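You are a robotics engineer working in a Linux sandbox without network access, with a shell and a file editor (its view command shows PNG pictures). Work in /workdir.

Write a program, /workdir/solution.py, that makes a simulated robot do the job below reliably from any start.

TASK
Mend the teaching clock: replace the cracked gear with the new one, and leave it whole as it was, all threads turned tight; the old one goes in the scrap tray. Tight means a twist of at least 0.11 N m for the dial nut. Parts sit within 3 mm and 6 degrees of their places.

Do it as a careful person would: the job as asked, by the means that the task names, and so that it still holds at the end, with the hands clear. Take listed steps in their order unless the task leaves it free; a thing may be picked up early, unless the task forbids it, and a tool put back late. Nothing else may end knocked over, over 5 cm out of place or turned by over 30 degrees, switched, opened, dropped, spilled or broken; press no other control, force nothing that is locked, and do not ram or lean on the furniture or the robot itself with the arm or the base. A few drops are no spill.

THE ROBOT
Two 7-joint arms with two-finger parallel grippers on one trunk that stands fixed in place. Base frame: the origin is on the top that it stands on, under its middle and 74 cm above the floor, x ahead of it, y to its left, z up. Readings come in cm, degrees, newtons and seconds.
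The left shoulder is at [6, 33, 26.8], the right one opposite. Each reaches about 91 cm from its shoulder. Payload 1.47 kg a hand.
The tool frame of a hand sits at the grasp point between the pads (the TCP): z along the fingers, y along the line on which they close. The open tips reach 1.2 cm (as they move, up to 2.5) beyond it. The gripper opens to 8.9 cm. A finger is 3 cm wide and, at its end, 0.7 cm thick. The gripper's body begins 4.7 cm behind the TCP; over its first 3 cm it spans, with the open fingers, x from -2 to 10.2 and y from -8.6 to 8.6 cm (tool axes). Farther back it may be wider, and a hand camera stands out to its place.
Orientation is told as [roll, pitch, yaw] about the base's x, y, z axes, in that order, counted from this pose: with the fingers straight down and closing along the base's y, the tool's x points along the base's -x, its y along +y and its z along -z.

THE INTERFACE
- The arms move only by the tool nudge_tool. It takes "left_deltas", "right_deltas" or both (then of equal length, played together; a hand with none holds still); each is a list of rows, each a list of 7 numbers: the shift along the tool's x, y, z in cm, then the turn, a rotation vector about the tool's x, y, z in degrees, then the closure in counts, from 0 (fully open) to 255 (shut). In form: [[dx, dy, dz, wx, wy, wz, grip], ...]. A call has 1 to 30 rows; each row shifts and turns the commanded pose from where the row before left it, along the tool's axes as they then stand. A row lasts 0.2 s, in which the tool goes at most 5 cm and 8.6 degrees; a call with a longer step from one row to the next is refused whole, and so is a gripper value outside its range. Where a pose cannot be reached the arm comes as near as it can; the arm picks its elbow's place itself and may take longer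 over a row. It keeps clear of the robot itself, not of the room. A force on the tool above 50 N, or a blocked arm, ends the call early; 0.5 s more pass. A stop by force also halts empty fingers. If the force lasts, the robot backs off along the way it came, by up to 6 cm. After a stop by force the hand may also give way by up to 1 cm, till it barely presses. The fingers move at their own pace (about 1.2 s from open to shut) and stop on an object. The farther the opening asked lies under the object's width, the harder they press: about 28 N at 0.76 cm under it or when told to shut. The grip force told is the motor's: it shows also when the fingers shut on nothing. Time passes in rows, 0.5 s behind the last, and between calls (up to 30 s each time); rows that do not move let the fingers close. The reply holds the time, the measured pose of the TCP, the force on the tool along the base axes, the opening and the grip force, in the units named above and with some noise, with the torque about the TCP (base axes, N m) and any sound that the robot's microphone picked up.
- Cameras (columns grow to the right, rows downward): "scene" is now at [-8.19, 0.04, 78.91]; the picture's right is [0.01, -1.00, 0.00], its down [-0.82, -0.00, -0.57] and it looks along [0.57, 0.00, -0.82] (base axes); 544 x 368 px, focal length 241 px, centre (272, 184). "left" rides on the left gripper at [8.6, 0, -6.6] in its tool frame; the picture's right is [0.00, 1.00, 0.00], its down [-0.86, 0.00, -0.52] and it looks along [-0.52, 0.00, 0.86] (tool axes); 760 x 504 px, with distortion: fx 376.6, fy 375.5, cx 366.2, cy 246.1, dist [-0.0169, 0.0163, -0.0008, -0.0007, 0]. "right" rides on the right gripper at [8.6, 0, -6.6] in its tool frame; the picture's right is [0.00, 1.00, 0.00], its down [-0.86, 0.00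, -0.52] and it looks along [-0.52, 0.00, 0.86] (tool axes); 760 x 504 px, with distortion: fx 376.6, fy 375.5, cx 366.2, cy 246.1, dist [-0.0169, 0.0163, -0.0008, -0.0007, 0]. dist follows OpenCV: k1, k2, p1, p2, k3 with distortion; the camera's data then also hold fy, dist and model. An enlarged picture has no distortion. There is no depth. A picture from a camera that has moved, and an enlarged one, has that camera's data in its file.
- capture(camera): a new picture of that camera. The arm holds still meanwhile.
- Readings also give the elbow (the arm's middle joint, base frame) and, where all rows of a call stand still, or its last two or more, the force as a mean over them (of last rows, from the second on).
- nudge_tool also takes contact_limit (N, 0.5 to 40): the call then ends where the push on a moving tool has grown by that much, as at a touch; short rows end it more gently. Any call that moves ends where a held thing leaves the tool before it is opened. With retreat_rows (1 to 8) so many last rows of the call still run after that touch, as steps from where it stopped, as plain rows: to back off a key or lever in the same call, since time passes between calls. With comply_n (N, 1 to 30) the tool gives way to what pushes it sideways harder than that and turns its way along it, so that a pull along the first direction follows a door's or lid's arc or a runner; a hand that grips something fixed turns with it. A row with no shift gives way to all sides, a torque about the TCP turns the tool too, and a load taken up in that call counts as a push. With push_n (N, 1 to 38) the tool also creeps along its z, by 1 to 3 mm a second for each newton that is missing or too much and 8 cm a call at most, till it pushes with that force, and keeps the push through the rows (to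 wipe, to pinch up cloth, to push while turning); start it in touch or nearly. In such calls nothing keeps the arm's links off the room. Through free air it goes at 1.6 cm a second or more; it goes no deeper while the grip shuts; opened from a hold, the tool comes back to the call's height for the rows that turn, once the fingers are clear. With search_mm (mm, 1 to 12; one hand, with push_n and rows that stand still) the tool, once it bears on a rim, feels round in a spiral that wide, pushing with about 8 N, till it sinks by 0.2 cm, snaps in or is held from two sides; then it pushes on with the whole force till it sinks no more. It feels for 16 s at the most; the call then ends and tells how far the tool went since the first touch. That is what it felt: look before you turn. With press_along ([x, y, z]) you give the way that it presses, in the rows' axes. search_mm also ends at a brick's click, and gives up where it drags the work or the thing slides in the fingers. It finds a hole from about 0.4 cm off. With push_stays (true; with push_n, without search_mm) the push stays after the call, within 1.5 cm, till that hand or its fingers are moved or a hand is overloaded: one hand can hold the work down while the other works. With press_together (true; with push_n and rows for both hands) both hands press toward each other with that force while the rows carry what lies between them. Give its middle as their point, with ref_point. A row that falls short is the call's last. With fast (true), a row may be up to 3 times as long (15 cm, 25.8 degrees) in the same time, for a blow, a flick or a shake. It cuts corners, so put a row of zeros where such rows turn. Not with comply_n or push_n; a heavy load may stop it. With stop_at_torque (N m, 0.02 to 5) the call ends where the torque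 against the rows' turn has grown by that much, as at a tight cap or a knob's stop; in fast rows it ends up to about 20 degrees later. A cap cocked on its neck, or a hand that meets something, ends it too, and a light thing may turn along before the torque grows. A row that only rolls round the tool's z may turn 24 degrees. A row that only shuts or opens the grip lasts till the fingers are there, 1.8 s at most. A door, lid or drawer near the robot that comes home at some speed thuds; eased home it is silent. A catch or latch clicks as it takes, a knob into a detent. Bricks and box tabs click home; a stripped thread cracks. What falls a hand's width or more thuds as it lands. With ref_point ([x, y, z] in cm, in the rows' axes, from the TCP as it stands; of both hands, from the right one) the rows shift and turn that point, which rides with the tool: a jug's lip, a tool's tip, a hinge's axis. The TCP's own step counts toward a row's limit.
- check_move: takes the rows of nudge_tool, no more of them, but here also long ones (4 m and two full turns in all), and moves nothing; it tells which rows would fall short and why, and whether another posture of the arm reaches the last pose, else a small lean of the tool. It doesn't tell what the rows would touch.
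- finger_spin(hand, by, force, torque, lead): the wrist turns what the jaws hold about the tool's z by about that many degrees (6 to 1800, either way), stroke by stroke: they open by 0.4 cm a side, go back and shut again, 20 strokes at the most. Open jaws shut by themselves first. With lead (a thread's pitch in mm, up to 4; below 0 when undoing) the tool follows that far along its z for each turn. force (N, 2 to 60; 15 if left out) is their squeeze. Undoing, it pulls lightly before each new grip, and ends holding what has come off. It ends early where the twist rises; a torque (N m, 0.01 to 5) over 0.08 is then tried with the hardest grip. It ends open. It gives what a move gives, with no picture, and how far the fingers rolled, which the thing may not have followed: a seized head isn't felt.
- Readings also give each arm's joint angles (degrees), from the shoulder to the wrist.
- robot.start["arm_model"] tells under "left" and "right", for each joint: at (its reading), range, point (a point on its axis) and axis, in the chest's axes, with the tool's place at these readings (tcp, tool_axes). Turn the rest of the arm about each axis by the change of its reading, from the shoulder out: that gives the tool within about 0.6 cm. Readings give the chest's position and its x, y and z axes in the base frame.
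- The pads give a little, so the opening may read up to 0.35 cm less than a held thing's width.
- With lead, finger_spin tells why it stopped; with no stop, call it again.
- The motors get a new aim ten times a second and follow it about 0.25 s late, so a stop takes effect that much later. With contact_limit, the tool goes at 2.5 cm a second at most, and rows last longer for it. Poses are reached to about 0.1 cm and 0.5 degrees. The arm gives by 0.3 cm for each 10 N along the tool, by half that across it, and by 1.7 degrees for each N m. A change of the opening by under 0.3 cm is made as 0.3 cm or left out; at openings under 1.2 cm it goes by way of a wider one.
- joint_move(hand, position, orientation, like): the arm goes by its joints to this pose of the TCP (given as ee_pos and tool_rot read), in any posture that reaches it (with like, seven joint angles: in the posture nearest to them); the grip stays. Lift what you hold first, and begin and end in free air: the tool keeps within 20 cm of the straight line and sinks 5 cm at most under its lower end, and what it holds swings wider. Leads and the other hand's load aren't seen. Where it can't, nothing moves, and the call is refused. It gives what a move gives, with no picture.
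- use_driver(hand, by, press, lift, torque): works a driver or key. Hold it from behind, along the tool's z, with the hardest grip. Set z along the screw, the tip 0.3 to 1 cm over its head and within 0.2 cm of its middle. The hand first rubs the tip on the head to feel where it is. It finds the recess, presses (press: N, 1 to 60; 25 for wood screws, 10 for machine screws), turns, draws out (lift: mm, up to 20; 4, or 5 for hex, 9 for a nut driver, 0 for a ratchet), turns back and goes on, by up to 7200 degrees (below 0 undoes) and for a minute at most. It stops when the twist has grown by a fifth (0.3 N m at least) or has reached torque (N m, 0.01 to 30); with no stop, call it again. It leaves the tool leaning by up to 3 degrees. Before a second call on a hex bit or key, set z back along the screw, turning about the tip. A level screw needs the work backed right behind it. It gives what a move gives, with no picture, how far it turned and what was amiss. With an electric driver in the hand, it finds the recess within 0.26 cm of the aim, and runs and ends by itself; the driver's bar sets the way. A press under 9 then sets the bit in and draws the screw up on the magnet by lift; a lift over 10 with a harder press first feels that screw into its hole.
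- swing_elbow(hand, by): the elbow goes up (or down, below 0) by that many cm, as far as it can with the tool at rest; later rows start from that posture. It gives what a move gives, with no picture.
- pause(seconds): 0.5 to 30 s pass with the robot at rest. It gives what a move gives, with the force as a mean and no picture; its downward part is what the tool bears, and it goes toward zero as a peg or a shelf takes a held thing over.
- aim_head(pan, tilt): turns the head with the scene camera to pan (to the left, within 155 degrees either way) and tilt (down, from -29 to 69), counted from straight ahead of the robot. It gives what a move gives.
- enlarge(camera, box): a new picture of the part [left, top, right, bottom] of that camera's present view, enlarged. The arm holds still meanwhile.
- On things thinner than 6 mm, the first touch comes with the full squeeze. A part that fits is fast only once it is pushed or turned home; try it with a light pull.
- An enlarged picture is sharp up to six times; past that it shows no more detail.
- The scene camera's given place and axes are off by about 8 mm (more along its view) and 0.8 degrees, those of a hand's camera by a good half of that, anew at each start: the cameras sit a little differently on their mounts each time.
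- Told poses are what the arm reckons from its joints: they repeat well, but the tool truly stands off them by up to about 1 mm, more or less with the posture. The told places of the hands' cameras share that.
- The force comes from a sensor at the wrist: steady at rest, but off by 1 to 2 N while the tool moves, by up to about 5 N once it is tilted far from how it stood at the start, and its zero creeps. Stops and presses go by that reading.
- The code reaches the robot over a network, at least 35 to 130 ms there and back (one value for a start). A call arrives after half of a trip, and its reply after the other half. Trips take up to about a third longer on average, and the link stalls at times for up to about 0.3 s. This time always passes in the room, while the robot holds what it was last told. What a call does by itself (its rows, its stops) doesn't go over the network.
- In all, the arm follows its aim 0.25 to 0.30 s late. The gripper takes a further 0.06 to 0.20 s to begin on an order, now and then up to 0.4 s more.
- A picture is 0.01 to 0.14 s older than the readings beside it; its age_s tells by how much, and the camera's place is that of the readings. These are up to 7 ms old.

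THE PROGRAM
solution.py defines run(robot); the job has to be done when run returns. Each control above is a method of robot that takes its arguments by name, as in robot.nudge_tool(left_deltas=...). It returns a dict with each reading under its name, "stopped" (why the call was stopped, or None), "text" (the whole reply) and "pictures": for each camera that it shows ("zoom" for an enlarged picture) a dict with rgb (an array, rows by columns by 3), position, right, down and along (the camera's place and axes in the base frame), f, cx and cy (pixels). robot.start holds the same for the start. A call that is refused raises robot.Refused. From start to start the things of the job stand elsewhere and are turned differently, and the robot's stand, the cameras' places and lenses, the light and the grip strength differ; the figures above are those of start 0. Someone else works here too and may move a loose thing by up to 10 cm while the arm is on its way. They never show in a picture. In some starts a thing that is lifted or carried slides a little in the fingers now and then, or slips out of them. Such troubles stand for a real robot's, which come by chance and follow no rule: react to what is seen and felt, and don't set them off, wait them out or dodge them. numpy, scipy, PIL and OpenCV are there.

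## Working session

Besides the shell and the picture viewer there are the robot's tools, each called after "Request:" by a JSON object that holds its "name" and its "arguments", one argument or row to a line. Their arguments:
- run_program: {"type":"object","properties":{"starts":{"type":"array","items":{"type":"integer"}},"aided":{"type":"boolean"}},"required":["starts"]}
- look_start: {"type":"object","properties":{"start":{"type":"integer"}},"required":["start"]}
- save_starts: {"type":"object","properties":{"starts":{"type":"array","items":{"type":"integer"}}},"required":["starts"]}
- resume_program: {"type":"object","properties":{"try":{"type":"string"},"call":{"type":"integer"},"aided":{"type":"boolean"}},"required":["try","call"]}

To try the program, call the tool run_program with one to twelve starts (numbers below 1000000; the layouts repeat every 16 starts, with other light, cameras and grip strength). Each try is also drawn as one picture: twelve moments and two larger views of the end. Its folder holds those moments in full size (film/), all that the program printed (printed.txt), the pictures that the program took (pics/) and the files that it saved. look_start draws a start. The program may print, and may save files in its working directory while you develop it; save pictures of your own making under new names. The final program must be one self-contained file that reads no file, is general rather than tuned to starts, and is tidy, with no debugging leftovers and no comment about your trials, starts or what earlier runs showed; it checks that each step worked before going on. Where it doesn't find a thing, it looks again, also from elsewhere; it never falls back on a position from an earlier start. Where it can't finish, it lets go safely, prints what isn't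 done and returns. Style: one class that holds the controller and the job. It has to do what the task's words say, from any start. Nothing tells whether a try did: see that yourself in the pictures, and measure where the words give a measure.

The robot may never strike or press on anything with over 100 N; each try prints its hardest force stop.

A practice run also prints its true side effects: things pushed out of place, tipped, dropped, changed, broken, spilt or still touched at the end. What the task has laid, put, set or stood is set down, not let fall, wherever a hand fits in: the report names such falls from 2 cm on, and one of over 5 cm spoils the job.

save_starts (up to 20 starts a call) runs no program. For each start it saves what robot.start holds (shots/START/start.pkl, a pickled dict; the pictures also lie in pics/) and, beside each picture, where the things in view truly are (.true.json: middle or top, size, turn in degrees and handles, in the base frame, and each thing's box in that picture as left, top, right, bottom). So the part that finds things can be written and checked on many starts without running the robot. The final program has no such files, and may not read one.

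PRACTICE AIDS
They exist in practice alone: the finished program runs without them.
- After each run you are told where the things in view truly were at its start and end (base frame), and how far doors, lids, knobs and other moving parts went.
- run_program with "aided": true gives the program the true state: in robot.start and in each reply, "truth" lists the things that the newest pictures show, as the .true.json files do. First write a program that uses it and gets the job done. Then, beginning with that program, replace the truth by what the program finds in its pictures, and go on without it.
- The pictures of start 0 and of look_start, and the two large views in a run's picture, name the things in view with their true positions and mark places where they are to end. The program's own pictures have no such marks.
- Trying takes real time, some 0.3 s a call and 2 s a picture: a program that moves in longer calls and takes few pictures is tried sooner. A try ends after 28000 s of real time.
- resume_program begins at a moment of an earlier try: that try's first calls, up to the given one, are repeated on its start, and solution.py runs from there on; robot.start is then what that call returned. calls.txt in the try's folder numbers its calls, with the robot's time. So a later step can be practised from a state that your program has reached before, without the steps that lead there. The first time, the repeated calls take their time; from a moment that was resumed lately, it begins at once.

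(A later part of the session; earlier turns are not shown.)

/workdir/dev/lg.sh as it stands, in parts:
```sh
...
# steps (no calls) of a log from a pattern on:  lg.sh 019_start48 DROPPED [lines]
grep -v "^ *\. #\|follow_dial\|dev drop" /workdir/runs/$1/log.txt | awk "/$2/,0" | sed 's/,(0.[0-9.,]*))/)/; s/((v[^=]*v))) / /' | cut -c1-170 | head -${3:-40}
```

Request:
{"name": "run_program", "arguments": {
  "starts": [0,1,2,6,7,10,5,8],
  "aided": true
}}

```text
start 0: the program ran to its end; ended at 246 s after 165 calls; force stops 0; side effects: none; picture: runs/022_start0/film.png
truly, at the start (base frame, cm): teaching clock dial middle [46.6, -6.0, 4.5], turned 41.0 degrees; new gear middle [65.2, 0.8, 1.9], turned 41.0 degrees; hour hand middle [47.7, -5.1, 4.9], turned 41.0 degrees; minute hand middle [43.9, -2.9, 6.3], turned 131.0 degrees; dial nut middle [46.6, -6.0, 7.8], turned 41.0 degrees; cracked gear middle [49.3, -9.2, 3.9], turned 41.0 degrees; scrap tray top [23.2, -15.6, 1.2], turned 41.0 degrees; leaflet middle [21.7, 22.1, 13.3], turned 51.0 degrees; clock lesson board middle [46.6, -6.0, 0.9], turned 41.0 degrees
truly, at the end (base frame, cm): teaching clock dial middle [46.6, -6.0, 4.5], turned 41.0 degrees; new gear middle [65.2, 0.8, 1.9], turned 41.0 degrees; hour hand middle [47.7, -5.1, 4.9], turned 41.0 degrees; minute hand middle [43.9, -2.9, 6.2], turned 131.0 degrees; dial nut middle [35.6, -18.1, 1.4], turned -4.0 degrees; cracked gear middle [49.3, -9.2, 3.9], turned 41.0 degrees; scrap tray top [23.2, -15.6, 1.2], turned 41.0 degrees; scrap tray middle [23.2, -15.6, 1.9], turned 41.0 degrees; clock lesson board middle [46.6, -6.0, 0.9], turned 41.0 degrees; leaflet middle [21.7, 22.1, 13.3], turned 51.0 degrees
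p, **options)
           ~~~~~~~~~^^^^^^^^^^^^^^^^^^^^^^^^^^^^^^^^^^^^^^^^^^^^
  File "solution.py", line 656, in move
    return self.play([[*(shift / count) @ a, *Rotation.from_matrix(a.T @ b).as_rotvec(degrees=True)]
           ~~~~~~~~~^^^^^^^^^^^^^^^^^^^^^^^^^^^^^^^^^^^^^^^^^^^^^^^^^^^^^^^^^^^^^^^^^^^^^^^^^^^^^^^^
                      for a, b in zip(way, way[1:])], **options)
                      ^^^^^^^^^^^^^^^^^^^^^^^^^^^^^^^^^^^^^^^^^^
  File "solution.py", line 639, in play
    raise Slipped("a part slipped out of the fingers")
<run_path>.Slipped: a part slipped out of the fingers

start 1: the program ran to its end; ended at 238 s after 151 calls; force stops 0; side effects: none; picture: runs/022_start1/film.png
truly, at the start (base frame, cm): teaching clock dial middle [49.4, -5.8, 4.5], turned 91.0 degrees; new gear middle [56.0, 12.8, 1.9], turned 91.0 degrees; hour hand middle [49.3, -4.3, 4.9], turned 91.0 degrees; minute hand middle [45.3, -5.9, 6.3], turned -179.0 degrees; dial nut middle [49.4, -5.8, 7.8], turned 91.0 degrees; cracked gear middle [53.6, -5.7, 3.9], turned 91.0 degrees; scrap tray top [41.8, -29.9, 1.2], turned 91.0 degrees; scrap tray middle [41.8, -29.9, 1.9], turned 91.0 degrees; leaflet middle [20.8, 0.8, 13.3], turned 91.0 degrees; clock lesson board middle [49.4, -5.8, 0.9], turned 91.0 degrees
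truly, at the end (base frame, cm): teaching clock dial middle [49.3, -5.8, 4.5], turned 91.0 degrees; new gear middle [56.0, 12.8, 1.9], turned 91.0 degrees; hour hand middle [49.3, -4.3, 4.9], turned 91.0 degrees; minute hand middle [43.1, 10.4, 1.3], turned -179.0 degrees; dial nut middle [54.8, -21.0, 1.4], turned -105.0 degrees; cracked gear middle [53.5, -5.7, 3.9], turned 91.0 degrees; scrap tray top [41.8, -29.9, 1.2], turned 91.0 degrees; leaflet middle [20.8, 0.8, 13.3], turned 91.0 degrees; clock lesson board middle [49.3, -5.8, 0.9], turned 91.0 degrees; scrap tray middle [41.8, -29.9, 1.9], turned 91.0 degrees

start 2: the program ran to its end; ended at 276 s after 182 calls; force stops 0; side effects: none; picture: runs/022_start2/film.png
truly, at the start (base frame, cm): teaching clock dial middle [51.1, -21.6, 4.5], turned -1.0 degrees; new gear middle [69.5, -28.9, 1.9], turned -1.0 degrees; hour hand middle [52.5, -21.7, 4.9], turned -1.0 degrees; minute hand middle [51.2, -17.6, 6.3], turned 89.0 degrees; dial nut middle [51.1, -21.6, 7.8], turned -1.0 degrees; cracked gear middle [51.0, -25.8, 3.9], turned -1.0 degrees; scrap tray top [27.2, -13.3, 1.2], turned -1.0 degrees; leaflet middle [34.2, 11.7, 13.3], turned -8.0 degrees; clock lesson board middle [51.1, -21.6, 0.9], turned -1.0 degrees; scrap tray middle [27.2, -13.3, 1.9], turned -1.0 degrees
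truly, at the end (base frame, cm): teaching clock dial middle [51.1, -21.7, 4.5], turned -1.0 degrees; new gear middle [69.5, -28.9, 1.9], turned -1.0 degrees; hour hand middle [52.5, -21.7, 4.9], turned -1.0 degrees; minute hand middle [67.7, -16.0, 1.3], turned 88.0 degrees; dial nut middle [35.1, -24.7, 1.4], turned 157.0 degrees; cracked gear middle [51.0, -25.8, 3.9], turned -1.0 degrees; scrap tray top [27.2, -13.3, 1.2], turned -1.0 degrees; clock lesson board middle [51.1, -21.6, 0.9], turned -1.0 degrees; scrap tray middle [27.2, -13.3, 1.9], turned -1.0 degrees; leaflet middle [34.2, 11.7, 13.3], turned -8.0 degrees

start 6: the program ran to its end; ended at 304 s after 200 calls; force stops 0; side effects: none; picture: runs/022_start6/film.png
truly, at the start (base frame, cm): teaching clock dial middle [42.2, -10.2, 4.5], turned 44.0 degrees; new gear middle [60.4, -2.3, 1.9], turned 44.0 degrees; hour hand middle [43.3, -9.2, 4.9], turned 44.0 degrees; minute hand middle [39.4, -7.3, 6.3], turned 134.0 degrees; dial nut middle [42.2, -10.2, 7.8], turned 44.0 degrees; cracked gear middle [45.2, -13.2, 3.9], turned 44.0 degrees; scrap tray top [19.5, -21.2, 1.2], turned 44.0 degrees; clock lesson board middle [42.2, -10.2, 0.9], turned 44.0 degrees; leaflet middle [22.7, 19.6, 13.3], turned 62.0 degrees; scrap tray middle [19.5, -21.2, 1.9], turned 44.0 degrees
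truly, at the end (base frame, cm): teaching clock dial middle [42.2, -10.2, 4.5], turned 44.0 degrees; new gear middle [60.4, -2.3, 1.9], turned 44.0 degrees; hour hand middle [43.2, -9.2, 4.9], turned 44.0 degrees; minute hand middle [50.3, 5.3, 1.3], turned 134.0 degrees; dial nut middle [39.6, -26.2, 1.4], turned -153.0 degrees; cracked gear middle [45.1, -13.2, 3.9], turned 44.0 degrees; scrap tray top [19.5, -21.2, 1.2], turned 44.0 degrees; clock lesson board middle [42.2, -10.2, 0.9], turned 44.0 degrees; leaflet middle [22.7, 19.6, 13.3], turned 62.0 degrees; scrap tray middle [19.5, -21.2, 1.9], turned 44.0 degrees

start 7: the program ran to its end; ended at 414 s after 250 calls; force stops 0; side effects: clock minute on the floor; picture: runs/022_start7/film.png
truly, at the start (base frame, cm): teaching clock dial middle [49.1, -20.0, 4.5], turned 7.0 degrees; new gear middle [68.3, -24.9, 1.9], turned 7.0 degrees; hour hand middle [50.6, -19.9, 4.9], turned 7.0 degrees; minute hand middle [48.7, -16.0, 6.3], turned 97.0 degrees; dial nut middle [49.1, -20.0, 7.8], turned 7.0 degrees; cracked gear middle [49.6, -24.2, 3.9], turned 7.0 degrees; scrap tray top [24.4, -14.8, 1.2], turned 7.0 degrees; clock lesson board middle [49.1, -20.0, 0.9], turned 7.0 degrees; leaflet middle [35.2, 15.7, 13.3], turned -11.0 degrees; scrap tray middle [24.4, -14.8, 1.9], turned 7.0 degrees
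truly, at the end (base frame, cm): teaching clock dial middle [49.1, -20.0, 4.5], turned 7.0 degrees; new gear middle [68.3, -24.9, 1.9], turned 7.0 degrees; hour hand middle [50.6, -19.9, 4.9], turned 7.0 degrees; minute hand middle [17.4, -28.4, -73.1], turned -65.0 degrees; dial nut middle [38.0, -31.7, 1.4], turned -170.0 degrees; cracked gear middle [49.6, -24.2, 3.9], turned 7.0 degrees; scrap tray top [24.4, -14.8, 1.2], turned 7.0 degrees; clock lesson board middle [49.1, -20.0, 0.9], turned 7.0 degrees; scrap tray middle [24.4, -14.8, 1.9], turned 7.0 degrees; leaflet middle [35.2, 15.7, 13.3], turned -11.0 degrees
       ~^^^^^^^^^^^^
  File "solution.py", line 939, in approach
    self.locate(name)
    ~~~~~~~~~~~^^^^^^
  File "solution.py", line 1520, in g
    try: r = f(m, *a, **k)
             ~^^^^^^^^^^^^
  File "solution.py", line 927, in locate
    position, _ = self.poses[name] = self.search(name)
                                     ~~~~~~~~~~~^^^^^^
  File "solution.py", line 1520, in g
    try: r = f(m, *a, **k)
             ~^^^^^^^^^^^^
  File "solution.py", line 834, in search
    raise Trouble(f"the {name} is nowhere to be seen")
<run_path>.Trouble: the minute hand is nowhere to be seen

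start 10: the program ran to its end; ended at 226 s after 140 calls; force stops 0; side effects: none; picture: runs/022_start10/film.png
truly, at the start (base frame, cm): teaching clock dial middle [50.2, -23.8, 4.5], turned -3.0 degrees; new gear middle [68.3, -31.9, 1.9], turned -3.0 degrees; hour hand middle [51.6, -23.9, 4.9], turned -3.0 degrees; minute hand middle [50.4, -19.8, 6.3], turned 87.0 degrees; dial nut middle [50.2, -23.8, 7.8], turned -3.0 degrees; cracked gear middle [50.0, -28.0, 3.9], turned -3.0 degrees; scrap tray top [26.7, -14.4, 1.2], turned -3.0 degrees; leaflet middle [26.5, 12.6, 13.3], turned 1.0 degrees; scrap tray middle [26.7, -14.4, 1.9], turned -3.0 degrees; clock lesson board middle [50.2, -23.8, 0.9], turned -3.0 degrees
truly, at the end (base frame, cm): teaching clock dial middle [50.1, -23.8, 4.5], turned -3.0 degrees; new gear middle [68.3, -31.9, 1.9], turned -3.0 degrees; hour hand middle [51.6, -23.9, 4.9], turned -3.0 degrees; minute hand middle [50.4, -19.8, 6.2], turned 87.0 degrees; dial nut middle [66.3, -23.1, 1.4], turned 164.0 degrees; cracked gear middle [49.9, -28.0, 3.9], turned -3.0 degrees; scrap tray top [26.7, -14.4, 1.2], turned -3.0 degrees; clock lesson board middle [50.2, -23.8, 0.9], turned -3.0 degrees; scrap tray middle [26.7, -14.4, 1.9], turned -3.0 degrees

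start 5: the program ran to its end; ended at 261 s after 167 calls; force stops 0; side effects: none; picture: runs/022_start5/film.png
truly, at the start (base frame, cm): teaching clock dial middle [58.8, -21.3, 4.5], turned 6.0 degrees; new gear middle [78.0, -26.2, 1.9], turned 6.0 degrees; hour hand middle [60.3, -21.1, 4.9], turned 6.0 degrees; minute hand middle [58.4, -17.2, 6.3], turned 96.0 degrees; dial nut middle [58.8, -21.3, 7.8], turned 6.0 degrees; cracked gear middle [59.3, -25.4, 3.9], turned 6.0 degrees; scrap tray top [34.1, -16.0, 1.2], turned 6.0 degrees; leaflet middle [37.8, 13.2, 13.3], turned -11.0 degrees; scrap tray middle [34.1, -16.0, 1.9], turned 6.0 degrees; clock lesson board middle [58.8, -21.3, 0.9], turned 6.0 degrees
truly, at the end (base frame, cm): teaching clock dial middle [58.8, -21.3, 4.5], turned 6.0 degrees; new gear middle [78.0, -26.2, 1.9], turned 6.0 degrees; hour hand middle [60.3, -21.1, 4.9], turned 6.0 degrees; minute hand middle [43.0, -22.1, 1.3], turned 96.0 degrees; dial nut middle [47.2, -32.4, 1.4], turned -180.0 degrees; cracked gear middle [59.3, -25.4, 3.9], turned 6.0 degrees; scrap tray top [34.1, -16.0, 1.2], turned 6.0 degrees; scrap tray middle [34.1, -16.0, 1.9], turned 6.0 degrees; clock lesson board middle [58.8, -21.3, 0.9], turned 6.0 degrees; leaflet middle [37.8, 13.2, 13.3], turned -11.0 degrees

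start 8: the program ran to its end; ended at 398 s after 257 calls; force stops 0; side effects: none; picture: runs/022_start8/film.png
truly, at the start (base frame, cm): teaching clock dial middle [44.9, 2.2, 4.5], turned 49.0 degrees; new gear middle [62.2, 11.7, 1.9], turned 49.0 degrees; hour hand middle [45.8, 3.3, 4.9], turned 49.0 degrees; minute hand middle [41.8, 4.8, 6.3], turned 139.0 degrees; dial nut middle [44.9, 2.2, 7.8], turned 49.0 degrees; cracked gear middle [48.1, -0.6, 3.9], turned 49.0 degrees; scrap tray top [23.2, -10.9, 1.2], turned 49.0 degrees; leaflet middle [28.5, 30.5, 13.3], turned 46.0 degrees; clock lesson board middle [44.9, 2.2, 0.9], turned 49.0 degrees; scrap tray middle [23.2, -10.9, 1.9], turned 49.0 degrees
truly, at the end (base frame, cm): teaching clock dial middle [44.9, 2.1, 4.5], turned 49.0 degrees; new gear middle [62.2, 11.6, 1.9], turned 49.0 degrees; hour hand middle [45.8, 3.2, 4.9], turned 49.0 degrees; minute hand middle [41.8, 4.8, 6.3], turned 139.0 degrees; dial nut middle [44.9, 2.1, 7.8], turned 132.0 degrees; cracked gear middle [48.0, -0.6, 3.9], turned 49.0 degrees; scrap tray top [23.2, -10.9, 1.2], turned 49.0 degrees; clock lesson board middle [44.8, 2.1, 0.9], turned 49.0 degrees; scrap tray middle [23.2, -10.9, 1.9], turned 49.0 degrees; leaflet middle [28.0, 31.8, 13.3], turned 43.0 degrees
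misfits set() 0.2
```

```bash
cd /workdir; for s in 0 1 2 6 7 10 5 8; do echo == $s; grep "VARIANT\|SIDE\|FLIPPED\|= search\|tip_over\|drag_clear\|= approach\|close_on False\|^! \|turn_over\|tighten" runs/022_start$s/log.txt | sed 's/hold.*//; s/^ *//' | cut -c1-90 | tr '\n' ';' | cut -c1-1500; echo; done
```

```text
== 0
VARIANT ['nut-side-flip'];= approach grasp(r0 w2.7 (0, 0, 0.25) c0 o4.1 ;SIDE <-16.82 -6.07 7.15|-30.6 41.6 117.2>;= search <-11.96 -4.86 0.80|0.0 0.0 10.4>;FLIPPED;= search <-11.93 -4.83 0.80|0.0 0.0 -12.5>;= approach grasp(r0 w2.7 (0, 0, 0.65) c49 o4.1 ;= close_on False;= approach grasp(r0 w2.7 (0, 0, 0.65) c49 o4.1 ;= approach grasp(r0 w2.7 (0, 0, 0.25) c0 o4.1 ;! put_away Slipped('a part slipped out of the fingers');

== 1
VARIANT ['minute-side'];= approach grasp(r0 w2.2 (0, 0, 0.25) c0 o3.6 ;= approach grasp(r0 w2.2 (0, 0, 0.25) c0 o3.6 ;SIDE <-17.91 -9.39 3.00|-59.8 -0.1 9.4>;= search <-17.96 -9.64 0.80|0.0 0.0 9.5>;= approach grasp(r0 w2.2 (0, 0, 0.25) c0 o3.6 ;

== 2
VARIANT ['minute-rim-drag'];= approach grasp(r0 w2.2 (0, 0, 0.25) c0 o3.6 ;= approach grasp(r0 w2.2 (0, 0, 0.25) c0 o3.6 ;= search <13.30 -1.88 0.80|0.0 0.0 94.4>;> t=187 #125 drag_clear(minute hand);= search <13.25 -1.90 0.80|0.0 0.0 93.5>;= approach grasp(r0 w2.2 (0, 0, 0.56) c42 o3.6 ;= approach grasp(r0 w2.2 (0, 0, 0.25) c0 o3.6 ;

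== 6
VARIANT ['nut-rim', 'minute-rim'];= approach grasp(r0 w2.7 (0, 0, 0.25) c0 o4.1 ;= search <-10.59 -7.83 0.80|0.0 0.0 132.0>;= approach grasp(r0 w2.7 (0, 0, 0.25) c12 o4.1 ;= approach grasp(r0 w2.2 (0, 0, 0.25) c0 o3.6 ;= approach grasp(r0 w2.2 (0, 0, 0.25) c0 o3.6 ;= search <13.29 -1.72 0.80|0.0 0.0 91.5>;= approach grasp(r0 w2.2 (0, 0, 0.56) c42 o3.6 ;= approach grasp(r0 w2.2 (0, 0, 0.25) c0 o3.6 ;

== 7
VARIANT ['nut-side-flip', 'minute-side'];= approach grasp(r0 w2.7 (0, 0, 0.25) c0 o4.1 ;SIDE <-5.64 -19.01 6.94|-23.6 55.9 135.8>;= search <-4.15 -20.49 0.00|0.0 0.0 -26.8>;FLIPPED;= search <-4.17 -20.55 0.00|0.0 0.0 -137.1>;= approach grasp(r0 w2.7 (0, 0, 0.25) c0 o4.1 ;= close_on False;= approach grasp(r0 w2.7 (0, 0, 0.25) c0 o4.1 ;= approach grasp(r0 w2.2 (0, 0, 0.25) c0 o3.6 ;= approach grasp(r0 w2.2 (0, 0, 0.25) c0 o3.6 ;SIDE <-13.47 -20.24 7.04|-42.4 -0.1 68.1>;! put_away Trouble('the minute hand is nowhere to be seen');

== 10
VARIANT ['nut-rim-drag'];= approach grasp(r0 w2.7 (0, 0, 0.25) c0 o4.1 ;= search <-10.47 -7.91 0.80|0.0 0.0 -36.4>;> t=166 #102 drag_clear(dial nut);= search <-10.55 -7.98 0.80|0.0 0.0 131.2>;= approach grasp(r0 w2.7 (0, 0, 0.25) c0 o4.1 ;

== 5
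VARIANT ['minute-side-wrong'];= approach grasp(r0 w2.2 (0, 0, 0.25) c0 o3.6 ;= approach grasp(r0 w2.2 (0, 0, 0.25) c0 o3.6 ;SIDE <-13.68 -20.14 0.82|-59.8 -0.0 70.6>;= search <-13.59 -21.02 -0.29|2.9 -11.5 73.6>;FLIPPED;= search <-13.57 -21.02 -0.31|1.3 -11.4 73.6>;= approach grasp(r0 w2.2 (0, 0, 0.25) c12 o3.6 ;

== 8
VARIANT ['nut-side-flip'];= approach grasp(r0 w2.7 (0, 0, 0.25) c0 o4.1 ;SIDE <-17.06 -6.29 2.09|-41.2 48.7 25.3>;= search <-17.40 -7.21 0.80|0.0 0.0 26.0>;FLIPPED;= search <-17.40 -7.24 0.80|0.0 0.0 134.3>;= approach grasp(r0 w2.7 (0, 0, 0.25) c0 o4.1 ;= approach grasp(r0 w2.7 (0, 0, 0.25) c0 o4.1 ;> t=261 #171 tighten();= tighten False twist 0.030;> t=376 #238 tighten();= tighten True twist 0.200;
```

```bash
cd /workdir; f(){ awk "/$2/,0" runs/022_start$1/log.txt | grep -v follow_dial | sed 's/ q[rl][-0-9,]*//; s/,(0.[0-9.,]*))/)/' | cut -c1-170 | head -$3; }; f 2 drag_clear 9; f 10 drag_clear 9; grep -B7 SIDE runs/022_start7/log.txt | cut -c1-200;  grep -B7 SIDE runs/022_start0/log.txt | cut -c1-200; f 0 "approach grasp.r0 w2.7 .0, 0, 0.65" 12;  f 7 "search <-4.17" 16
```

```text
> t=187 #125 drag_clear(minute hand)
 . #126 t=194.5 n27  <13.76 -1.55 13.09|-179.9 -0.2 121.1> roll 111 F[-0.6, -0.3, -0.2] Mz 0.00 op 0.00  
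 . #127 t=198.3 n16 cont=6 <13.82 -1.47 5.23|179.8 0.1 120.5> roll 111 F[-0.5, 0.0, -0.2] Mz 0.01 op 0.00  
 . #128 t=201.1 n11 cont=2 <13.79 -1.50 4.26|179.8 0.1 120.5> roll 111 F[-0.7, -0.1, 0.4] Mz 0.00 op 0.00 STOP the force on the tool changed by as mu 
 . #129 t=204.1 n12 push=4 <16.51 0.05 3.16|179.7 0.1 120.5> roll 110 F[-1.2, -0.7, 4.1] Mz 0.00 op 0.00  
 . #130 t=205.5 n4  <16.36 -0.04 12.95|179.8 0.1 120.5> roll 110 F[-0.6, 0.0, -0.2] Mz 0.00 op 0.00  
> t=206 #130 put_away(minute hand)
 = free_place(minute hand) <16.50 1.84 0.80|0.0 0.0 90.0>
 > t=206 #130 approach(minute hand,<16.50 1.84 0.80|0.0 0.0 90.0>)
> t=166 #102 drag_clear(dial nut)
 . #103 t=170.3 n6  <-11.00 -8.28 13.22|-179.9 0.2 -56.7> roll -63 F[0.2, 0.2, 0.0] Mz 0.01 op 0.00  
 . #104 t=174.2 n16 cont=6 <-10.90 -8.24 5.37|180.0 0.2 -56.4> roll -63 F[0.0, 0.4, 0.4] Mz 0.01 op 0.00  
 . #105 t=176.8 n11 cont=2 <-10.93 -8.29 4.45|180.0 0.2 -56.4> roll -63 F[0.2, 0.2, 0.5] Mz 0.01 op 0.00 STOP the force on the tool changed by as mu 
 . #106 t=179.8 n12 push=4 <-13.42 -9.91 3.71|-179.9 0.2 -56.4> roll -60 F[0.6, 0.3, 0.3] Mz 0.01 op 0.00  
 . #107 t=181.2 n4  <-13.47 -9.83 13.30|-179.9 0.1 -56.4> roll -60 F[0.4, 0.5, -0.1] Mz 0.00 op 0.00  
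> t=181 #107 put_away(dial nut)
 = free_place(dial nut) <16.10 1.81 0.80|0.0 0.0 0.0>
 > t=181 #107 approach(dial nut,<16.10 1.81 0.80|0.0 0.0 0.0>)
 . #88 t=147.2 n3 cont=7 <-12.19 -10.63 5.08|-179.4 -9.4 -9.6> roll -5 F[0.0, -0.2, -0.5] Mz -0.01 op 2.76 qr-57,-21,70,163,51,22,-31  
 . #89 t=148.4 n3  <-12.23 -10.62 13.18|-179.3 -9.2 -9.6> roll -5 F[0.3, 0.0, -0.5] Mz -0.02 op 2.76 qr-48,-42,53,160,46,48,-29  
. #90 t=149.8 n4  <-5.91 -18.96 13.26|179.9 -0.1 -15.7> roll 0 F[0.1, 0.3, -0.3] Mz -0.01 op 2.76 qr-82,-17,72,139,21,48,-17  
. #91 t=150.7 n1 cont=6 <-6.06 -19.01 12.96|179.9 -0.1 -16.3> roll -0 F[0.1, 0.3, -0.7] Mz 0.00 op 2.76 qr-82,-17,72,140,22,48,-16  
. #92 t=154.3 n9  <-8.17 -18.35 13.02|-179.6 -67.7 -16.5> roll -0 F[0.8, 0.9, -0.4] Mz -0.13 op 2.76 qr17,33,-26,175,-1,-92,14  
. #93 t=155.1 n3  <-8.08 -18.40 11.61|-179.7 -67.5 -16.5> roll -0 F[0.9, 0.5, -0.6] Mz -0.08 op 2.76 qr12,37,-20,173,-0,-95,13  
. #94 t=158.8 n15 cont=3 <-7.96 -18.33 8.82|-179.6 -67.1 -16.8> roll -0 F[1.0, 0.7, -0.4] Mz -0.12 op 2.76 qr64,88,-60,170,6,-94,81  
SIDE <-5.64 -19.01 6.94|-23.6 55.9 135.8>
--
 . #226 t=375.7 n4 cont=7 <12.59 -11.12 5.34|178.5 -9.5 0.0> roll 3 F[0.1, 0.4, -0.4] Mz -0.02 op 2.20 qr34,74,-74,72,-106,-72,139  
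 . #227 t=376.9 n3  <12.56 -11.18 13.23|178.5 -9.5 0.0> roll 3 F[0.5, 0.3, -0.2] Mz -0.02 op 2.20 qr33,68,-78,66,-110,-80,143  
. #228 t=379.6 n10  <-13.97 -19.91 13.18|180.0 -0.1 -21.6> roll -0 F[0.1, 0.2, 0.0] Mz -0.02 op 2.20 qr52,52,-96,130,-123,-71,121  
. #229 t=380.4 n1 cont=6 <-14.02 -20.00 12.95|179.9 -0.1 -21.6> roll 0 F[0.4, 0.2, 0.2] Mz -0.01 op 2.20 qr52,52,-96,130,-123,-70,121  
. #230 t=382.6 n9  <-15.52 -19.44 13.04|180.0 -50.0 -22.0> roll -0 F[0.5, 1.0, -0.3] Mz -0.13 op 2.20 qr65,84,-97,181,-48,-94,78  
. #231 t=383.4 n3  <-15.37 -19.46 12.80|180.0 -50.4 -22.0> roll -0 F[0.5, 1.0, -0.3] Mz -0.13 op 2.20 qr64,83,-95,181,-46,-94,77  
. #232 t=387.1 n15 cont=3 <-15.30 -19.51 9.80|-179.9 -50.4 -22.0> roll -0 F[0.5, 0.9, -0.1] Mz -0.12 op 2.20 qr62,82,-81,181,-32,-95,75  
SIDE <-13.47 -20.24 7.04|-42.4 -0.1 68.1>
 . #89 t=144.5 n4 cont=7 <-15.74 -2.31 5.16|-179.6 -8.5 -12.0> roll 2 F[0.2, -0.2, -0.4] Mz -0.01 op 2.72 qr-33,-15,67,161,40,21,-31  
 . #90 t=145.7 n3  <-15.74 -2.33 13.15|-179.6 -8.5 -12.0> roll 2 F[0.0, -0.6, -0.4] Mz 0.01 op 2.72 qr-23,-35,52,157,41,45,-33  
. #91 t=146.8 n3  <-17.03 -6.00 13.17|179.9 -0.2 -20.9> roll 0 F[0.0, -0.3, -0.3] Mz -0.01 op 2.72 qr-35,-30,55,151,32,52,-25  
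. #92 t=147.6 n1 cont=6 <-17.00 -5.97 13.05|-179.9 0.3 -20.9> roll 0 F[0.1, -0.7, -0.2] Mz -0.01 op 2.72 qr-36,-30,56,150,31,52,-24  
. #93 t=151.9 n9  <-18.65 -5.33 12.97|-179.9 -52.3 -21.3> roll -0 F[-0.2, -1.5, -0.1] Mz 0.17 op 2.72 qr48,-48,-58,177,-146,19,106  
. #94 t=153.7 n3  <-18.85 -5.34 10.25|179.8 -57.9 -20.7> roll 0 F[0.3, -0.4, -0.2] Mz 0.06 op 2.72 qr43,-34,-38,178,-175,27,153  
. #95 t=157.9 n15 cont=3 <-18.82 -5.30 9.38|179.8 -57.9 -20.8> roll 0 F[0.0, -0.9, -0.6] Mz 0.10 op 2.72 qr58,-42,-69,179,-173,31,129  
SIDE <-16.82 -6.07 7.15|-30.6 41.6 117.2>
 = approach grasp(r0 w2.7 (0, 0, 0.65) c49 o4.1 hold[-0.9 -0.   3.2][-180.    0. -135.])
 > t=204 #130 close_on(dial nut,grasp(r0 w2.7 (0, 0, 0.65) c49 o4.1 hold[-0.9 -0.   3.2][-180.    0. -135.]))
  . #131 t=204.8 n9  <-12.66 -5.49 14.66|-179.5 0.1 -78.9> roll -61 F[0.3, -0.9, 0.3] Mz 0.00 op 4.16  
  . #132 t=205.6 n9  <-12.73 -5.55 14.64|-179.2 -0.3 -79.4> roll -61 F[0.5, -0.6, 0.4] Mz 0.00 op 4.16  
  . #133 t=206.4 n9  <-12.82 -5.49 14.53|-179.2 -0.3 -79.4> roll -61 F[0.3, -0.3, 0.4] Mz 0.00 op 4.16  
  . #134 t=207.2 n9  <-12.88 -5.59 14.43|-179.3 -0.3 -79.9> roll -62 F[-0.2, -0.1, 0.3] Mz 0.00 op 4.16  
  . #135 t=207.9 n9  <-12.98 -5.67 14.34|-179.2 -0.2 -80.4> roll -62 F[-0.3, -0.5, 0.2] Mz 0.00 op 4.16  
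  . #136 t=209.1 n26 cont=5 <-13.22 -5.85 14.00|-178.9 0.1 -81.4> roll -63 F[0.0, -0.5, -0.2] Mz 0.00 op 4.16  
  . #137 t=209.9 n1  <-13.21 -5.85 14.00|-178.9 0.1 -81.4> roll -63 F[0.0, -0.3, -0.1] Mz 0.00 op 4.16  
  . #138 t=210.9 n2  <-13.55 -5.89 16.00|-178.2 0.0 -81.4> roll -63 F[-0.4, -0.8, 0.1] Mz 0.00 op 4.16  
 = close_on False
 > t=211 #138 approach(dial nut,<-16.06 -2.21 0.80|0.0 0.0 0.0>)
   = search <-4.17 -20.55 0.00|0.0 0.0 -137.1>
  . #128 t=208.4 n1  <-4.14 -20.78 14.70|-179.6 -0.1 -71.7> roll -54 F[0.1, 0.2, 0.1] Mz -0.01 op 4.09  
  . #129 t=211.4 n19 cont=6 <-4.38 -20.58 9.50|-179.8 -0.3 -74.0> roll -56 F[0.0, 0.0, 0.3] Mz -0.01 op 4.09  
  = look_for(dial nut,v25,<-4.17 -20.55 0.00|0.0 0.0 -137.1>) (<-4.17 -20.50 0.01|0.3 1.9 -139.1>,0.92)
 = approach grasp(r0 w2.7 (0, 0, 0.25) c0 o4.1 hold[0.  0.  2.8][180.   0.  60.])
 > t=211 #130 close_on(dial nut,grasp(r0 w2.7 (0, 0, 0.25) c0 o4.1 hold[0.  0.  2.8][180.   0.  60.]))
  . #131 t=212.4 n2  <-4.50 -20.61 8.48|-179.1 -0.1 -74.6> roll -57 F[0.1, 0.4, 0.6] Mz 0.00 op 4.09  
  . #132 t=213.2 n2  <-4.57 -20.70 7.63|-178.9 0.3 -75.6> roll -58 F[0.4, 0.0, -0.1] Mz 0.00 op 4.09  
  . #133 t=214.1 n1  <-4.57 -20.67 7.38|-178.9 0.4 -75.6> roll -58 F[0.0, 0.0, -0.1] Mz 0.00 op 4.09  
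  . #134 t=214.9 n1  <-4.65 -20.53 7.13|-178.9 0.4 -75.6> roll -58 F[0.1, 0.1, 0.2] Mz -0.01 op 4.09  
  . #135 t=215.7 n1  <-4.61 -20.55 7.01|-178.2 0.5 -75.7> roll -58 F[0.1, 0.1, 0.0] Mz 0.00 op 4.09  
  . #136 t=217.2 n11 cont=5 <-4.71 -20.60 5.85|-178.2 0.5 -76.1> roll -58 F[0.1, -0.2, 0.3] Mz -0.01 op 4.09  
  . #137 t=218.0 n1  <-4.71 -20.60 5.86|-178.2 0.5 -76.1> roll -58 F[0.1, -0.1, 0.3] Mz -0.01 op 4.09  
  . #138 t=219.0 n2  <-4.84 -20.67 8.59|-178.1 0.5 -76.1> roll -58 F[0.1, 0.1, -0.1] Mz -0.01 op 4.09  
 = close_on False
 > t=219 #138 approach(dial nut,<-12.51 -10.40 0.80|0.0 0.0 0.0>)
```

```bash
cd /workdir; awk "/> .*screw_on/,0" runs/022_start8/log.txt | grep -v follow_dial | cut -c1-200 | awk 'NR<16 || NR>50' | head -60 | cut -c1-175
```

```text
 > t=230 #150 screw_on()
  . #151 t=236.3 n30  <-1.02 -0.24 13.19|179.7 0.4 40.6> roll 130 F[-0.2, 0.3, -0.9] Mz 0.01 op 2.58 ql69,14,-31,119,9,49,123  
  . #152 t=237.3 n2  <0.08 -0.10 13.14|180.0 0.4 57.2> roll 145 F[0.0, 0.2, -0.8] Mz 0.01 op 2.58 ql70,14,-33,119,10,49,138  
  > t=237 #152 line_up(arr)
   = check_hold() (v30,True) hold [ 0.13 -0.03  2.85] [ 1.8  0.1 15. ] at <0.12 0.01 10.29|1.7 0.5 42.2>
   . #155 t=238.3 n1  <-0.20 -0.03 12.87|178.4 0.5 57.1> roll 145 F[-0.1, 0.4, -0.7] Mz 0.01 op 2.58 ql71,13,-33,121,8,47,140  
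   . #156 t=239.1 n1  <-0.02 -0.01 11.40|178.2 0.0 57.1> roll 145 F[0.1, 0.2, -0.9] Mz 0.01 op 2.58 ql70,15,-32,121,9,45,139  
   = check_hold() (v32,True) hold [-0.13 -0.04  3.05] [ 1.1 -1.6 15. ] at <-0.05 -0.15 8.35|-0.9 1.3 42.0>
   . #159 t=240.0 n1  <-0.03 -0.01 11.63|178.7 -1.5 57.0> roll 145 F[0.0, 0.3, -0.4] Mz 0.01 op 2.58 ql70,16,-32,120,9,48,139  
   . #160 t=240.8 n1  <-0.03 0.02 11.62|178.7 -1.5 57.0> roll 145 F[-0.1, 0.3, -0.4] Mz 0.01 op 2.58 ql70,16,-32,120,9,48,139  
   . #161 t=241.6 n1  <0.05 0.10 11.58|178.7 -1.5 57.0> roll 145 F[0.0, 0.2, -0.5] Mz 0.02 op 2.58 ql70,16,-32,120,9,48,139  
   . #162 t=242.4 n1  <0.02 0.12 11.55|178.7 -1.5 57.0> roll 145 F[-0.2, 0.4, -0.6] Mz 0.01 op 2.58 ql70,16,-32,120,9,48,139  
   . #163 t=243.1 n1  <-0.05 0.03 11.65|178.7 -1.5 57.0> roll 145 F[-0.1, 0.4, -0.6] Mz 0.01 op 2.58 ql70,16,-32,120,9,48,139  
  = line_up True
  . #164 t=245.4 n10 cont=4 <0.03 0.03 10.92|178.8 -1.5 57.0> roll 145 F[0.1, 0.2, 0.6] Mz 0.02 op 2.58 ql70,16,-32,120,9,47,139 STOP the force on the tool changed by as mu 
   . #199 t=293.2 n3  <0.07 0.04 9.90|-180.0 0.1 -96.7> roll -9 F[-0.6, 3.0, 0.8] Mz 0.03 op 2.55 ql43,15,-5,121,2,44,-10  
   . #200 t=294.4 n3  <0.07 0.04 9.90|-180.0 0.2 -100.0> roll -12 F[-0.8, 3.2, 0.3] Mz 0.04 op 2.55 ql43,15,-4,121,2,44,-13  
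   . #201 t=295.6 n3  <0.07 0.04 9.90|-180.0 0.2 -102.6> roll -15 F[-0.4, 3.6, 0.6] Mz 0.05 op 2.55 ql45,15,-7,121,2,44,-16  
   . #202 t=296.7 n3  <0.08 0.04 9.90|-180.0 0.2 -105.6> roll -18 F[-0.8, 2.9, 0.6] Mz 0.04 op 2.55 ql45,15,-7,121,2,44,-19  
   . #203 t=297.9 n3  <0.08 0.04 9.90|-180.0 0.3 -108.5> roll -21 F[-1.0, 3.1, 0.5] Mz 0.04 op 2.55 ql44,15,-6,121,2,44,-22  
   . #204 t=299.1 n3  <0.08 0.04 9.90|-179.9 0.2 -111.7> roll -24 F[-0.4, 3.8, 0.6] Mz 0.04 op 2.55 ql44,15,-6,121,2,44,-25  
   . #205 t=300.3 n3  <0.08 0.03 9.90|-180.0 0.3 -114.5> roll -27 F[-0.2, 3.8, 0.5] Mz 0.04 op 2.55 ql44,15,-5,121,2,44,-28  
   . #206 t=301.4 n3  <0.08 0.03 9.90|180.0 0.3 -117.8> roll -30 F[-0.8, 3.5, 0.7] Mz 0.04 op 2.55 ql43,15,-5,121,2,44,-31  
   . #207 t=302.6 n3  <0.08 0.03 9.89|-180.0 0.3 -120.7> roll -33 F[-0.6, 3.4, 0.7] Mz 0.04 op 2.55 ql43,15,-4,121,1,44,-34  
   . #208 t=303.8 n3  <0.10 0.04 9.89|-180.0 0.3 -123.7> roll -36 F[-0.5, 3.8, 0.4] Mz 0.05 op 2.55 ql42,15,-4,121,1,44,-36  
  = tighten False twist 0.030
  . #209 t=304.9 n1  <-0.02 -0.02 9.92|-179.9 0.2 -123.8> roll -36 F[-0.2, 0.4, -0.3] Mz 0.02 op 4.08 ql42,15,-4,121,1,44,-37  
  . #210 t=307.1 n8  <-0.03 -0.02 9.96|179.9 -0.3 57.1> roll 145 F[-0.2, 0.3, -0.5] Mz 0.01 op 4.08 ql65,17,-27,121,10,45,138  
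  . #211 t=307.9 n1  <0.00 -0.01 10.05|-179.9 0.1 57.0> roll 145 F[-0.3, 0.3, -0.6] Mz 0.02 op 4.08 ql64,16,-27,121,11,45,137  
  . #212 t=309.3 n1  <0.02 -0.02 10.04|180.0 0.1 57.0> roll 145 F[0.6, 0.7, -0.3] Mz 0.01 op 2.58 ql64,16,-27,121,11,45,137  
  . #213 t=314.9 n13 stop=0.07 <0.06 -0.03 9.93|-179.9 0.1 126.6> roll -145 F[-0.7, 0.9, 2.8] Mz 0.04 op 2.58 ql30,15,8,121,-3,44,-143  
  . #214 t=316.0 n1  <0.06 0.02 9.89|180.0 0.1 126.5> roll -146 F[-0.4, 0.1, -0.5] Mz 0.01 op 4.01 ql30,15,8,121,-3,44,-143  
  . #215 t=319.2 n13  <0.08 -0.04 9.92|180.0 0.2 57.3> roll 145 F[-0.3, 0.2, -0.3] Mz 0.01 op 4.01 ql64,16,-26,121,11,45,138  
  . #216 t=320.0 n1  <-0.01 0.07 10.03|-179.9 0.2 57.2> roll 145 F[-0.3, 0.5, -0.2] Mz 0.01 op 4.01 ql64,16,-26,121,10,45,138  
  . #217 t=321.4 n1  <0.07 0.03 10.04|180.0 0.2 56.7> roll 145 F[2.1, 0.9, -0.4] Mz 0.02 op 2.79 ql64,16,-26,121,10,45,137  
  . #218 t=325.8 n13 stop=0.07 <0.02 0.01 9.93|-179.9 0.0 127.5> roll -144 F[3.4, 0.1, -0.1] Mz 0.04 op 2.79 ql29,15,9,121,-3,44,-142  
  . #219 t=326.7 n1  <-0.06 0.08 9.86|180.0 0.1 127.3> roll -145 F[0.0, 0.3, -0.5] Mz 0.02 op 4.01 ql29,15,9,121,-4,44,-142  
  . #220 t=329.9 n13  <-0.05 0.06 9.88|-179.9 0.2 57.4> roll 145 F[-0.4, 0.2, -0.4] Mz 0.01 op 4.01 ql66,17,-29,121,12,45,137  
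  . #221 t=330.7 n1  <0.02 0.01 10.06|179.9 -0.3 56.7> roll 145 F[-0.4, 0.4, -0.3] Mz 0.02 op 4.01 ql66,17,-29,121,11,45,137  
  . #222 t=332.1 n1  <0.04 -0.02 10.08|179.9 -0.3 56.7> roll 145 F[1.2, 0.6, -0.3] Mz 0.01 op 2.58 ql66,17,-29,120,11,45,137  
  . #223 t=336.4 n13 stop=0.07 <0.03 0.02 9.99|180.0 0.2 126.7> roll -145 F[0.2, 0.2, -0.1] Mz 0.01 op 2.58 ql28,15,10,121,-4,44,-142  
  . #224 t=337.6 n1  <0.03 0.02 9.98|180.0 0.2 126.7> roll -145 F[-0.2, 0.2, -0.3] Mz 0.01 op 4.01 ql28,15,10,121,-4,44,-142  
  . #225 t=340.9 n13  <0.01 -0.04 9.98|179.8 -0.2 57.2> roll 145 F[-0.2, -0.1, -0.2] Mz 0.02 op 4.01 ql65,17,-28,121,11,45,138  
  . #226 t=341.6 n1  <0.03 0.03 9.95|179.8 -0.2 57.1> roll 145 F[-0.3, 0.0, -0.3] Mz 0.01 op 4.01 ql65,17,-28,121,10,45,138  
  . #227 t=342.8 n1  <0.04 0.00 10.04|179.9 0.3 57.1> roll 145 F[0.9, 0.9, 1.2] Mz 0.01 op 2.79 ql65,16,-28,121,11,44,137  
  . #228 t=347.6 n13 stop=0.07 <0.02 0.01 9.93|179.9 0.1 126.6> roll -145 F[2.8, 0.0, 1.7] Mz 0.04 op 2.79 ql30,15,9,121,-3,44,-143  
  . #229 t=348.8 n1  <-0.03 0.05 9.85|179.9 0.1 126.6> roll -145 F[-0.2, 0.3, -0.2] Mz 0.02 op 4.01 ql30,15,9,121,-3,44,-143  
  . #230 t=351.9 n13  <-0.00 0.04 9.86|-179.9 0.2 57.1> roll 145 F[0.1, 0.2, -0.6] Mz 0.02 op 4.01 ql66,17,-29,121,12,45,137  
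  . #231 t=352.7 n1  <0.01 0.04 10.08|179.9 -0.3 56.9> roll 145 F[-0.2, 0.2, -0.3] Mz 0.02 op 4.01 ql66,17,-29,121,11,45,137  
  . #232 t=353.9 n1  <0.05 0.02 10.08|179.9 -0.3 56.9> roll 145 F[1.7, 0.6, -0.4] Mz 0.02 op 2.58 ql66,17,-29,121,11,45,137  
  . #233 t=363.9 n29 stop=0.07 <0.03 0.03 9.96|179.9 0.1 126.8> roll -145 F[1.1, -0.6, -2.9] Mz 0.00 op 2.58 ql29,15,10,121,-4,44,-142  
  . #234 t=365.6 n1  <-0.01 0.03 10.05|179.9 0.0 126.8> roll -145 F[0.0, 0.0, -0.4] Mz 0.02 op 4.01 ql29,15,10,121,-4,44,-142  
  . #235 t=368.8 n13  <0.04 0.00 10.07|-179.9 0.0 57.2> roll 145 F[-0.3, 0.0, -0.1] Mz 0.02 op 4.01 ql65,17,-28,121,11,45,137  
  . #236 t=369.6 n1  <0.02 -0.01 10.08|-179.9 0.0 56.9> roll 145 F[-0.2, 0.1, -0.1] Mz 0.02 op 4.01 ql65,17,-28,121,11,45,137  
  . #237 t=370.9 n1  <-0.02 -0.08 10.09|179.9 -0.5 56.9> roll 145 F[0.6, 0.6, 0.3] Mz 0.02 op 2.79 ql66,17,-28,120,11,46,138  
  . #238 t=375.8 n29 stop=0.07 <0.03 0.05 10.03|-179.8 0.0 -87.6> roll 0 F[0.6, 1.2, -0.3] Mz -0.07 op 2.79 ql47,15,-9,121,3,44,-2 STOP the torque grew by the amount asked; t 
  > t=376 #238 tighten()
   . #239 t=376.8 n1  <0.02 0.04 10.02|-179.8 0.0 -87.6> roll 0 F[-0.2, -0.2, -0.3] Mz 0.02 op 4.01 ql47,15,-9,121,3,44,-2  
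   . #240 t=378.0 n3  <0.08 0.03 10.04|-179.9 0.0 -27.8> roll 60 F[-0.3, 0.3, -0.3] Mz 0.02 op 4.01 ql53,15,-15,121,6,45,56  
   . #241 t=378.8 n1  <-0.12 0.04 9.90|-179.9 0.0 -28.1> roll 60 F[-0.2, 0.1, -0.1] Mz 0.02 op 4.01 ql53,15,-15,121,6,44,56  
```

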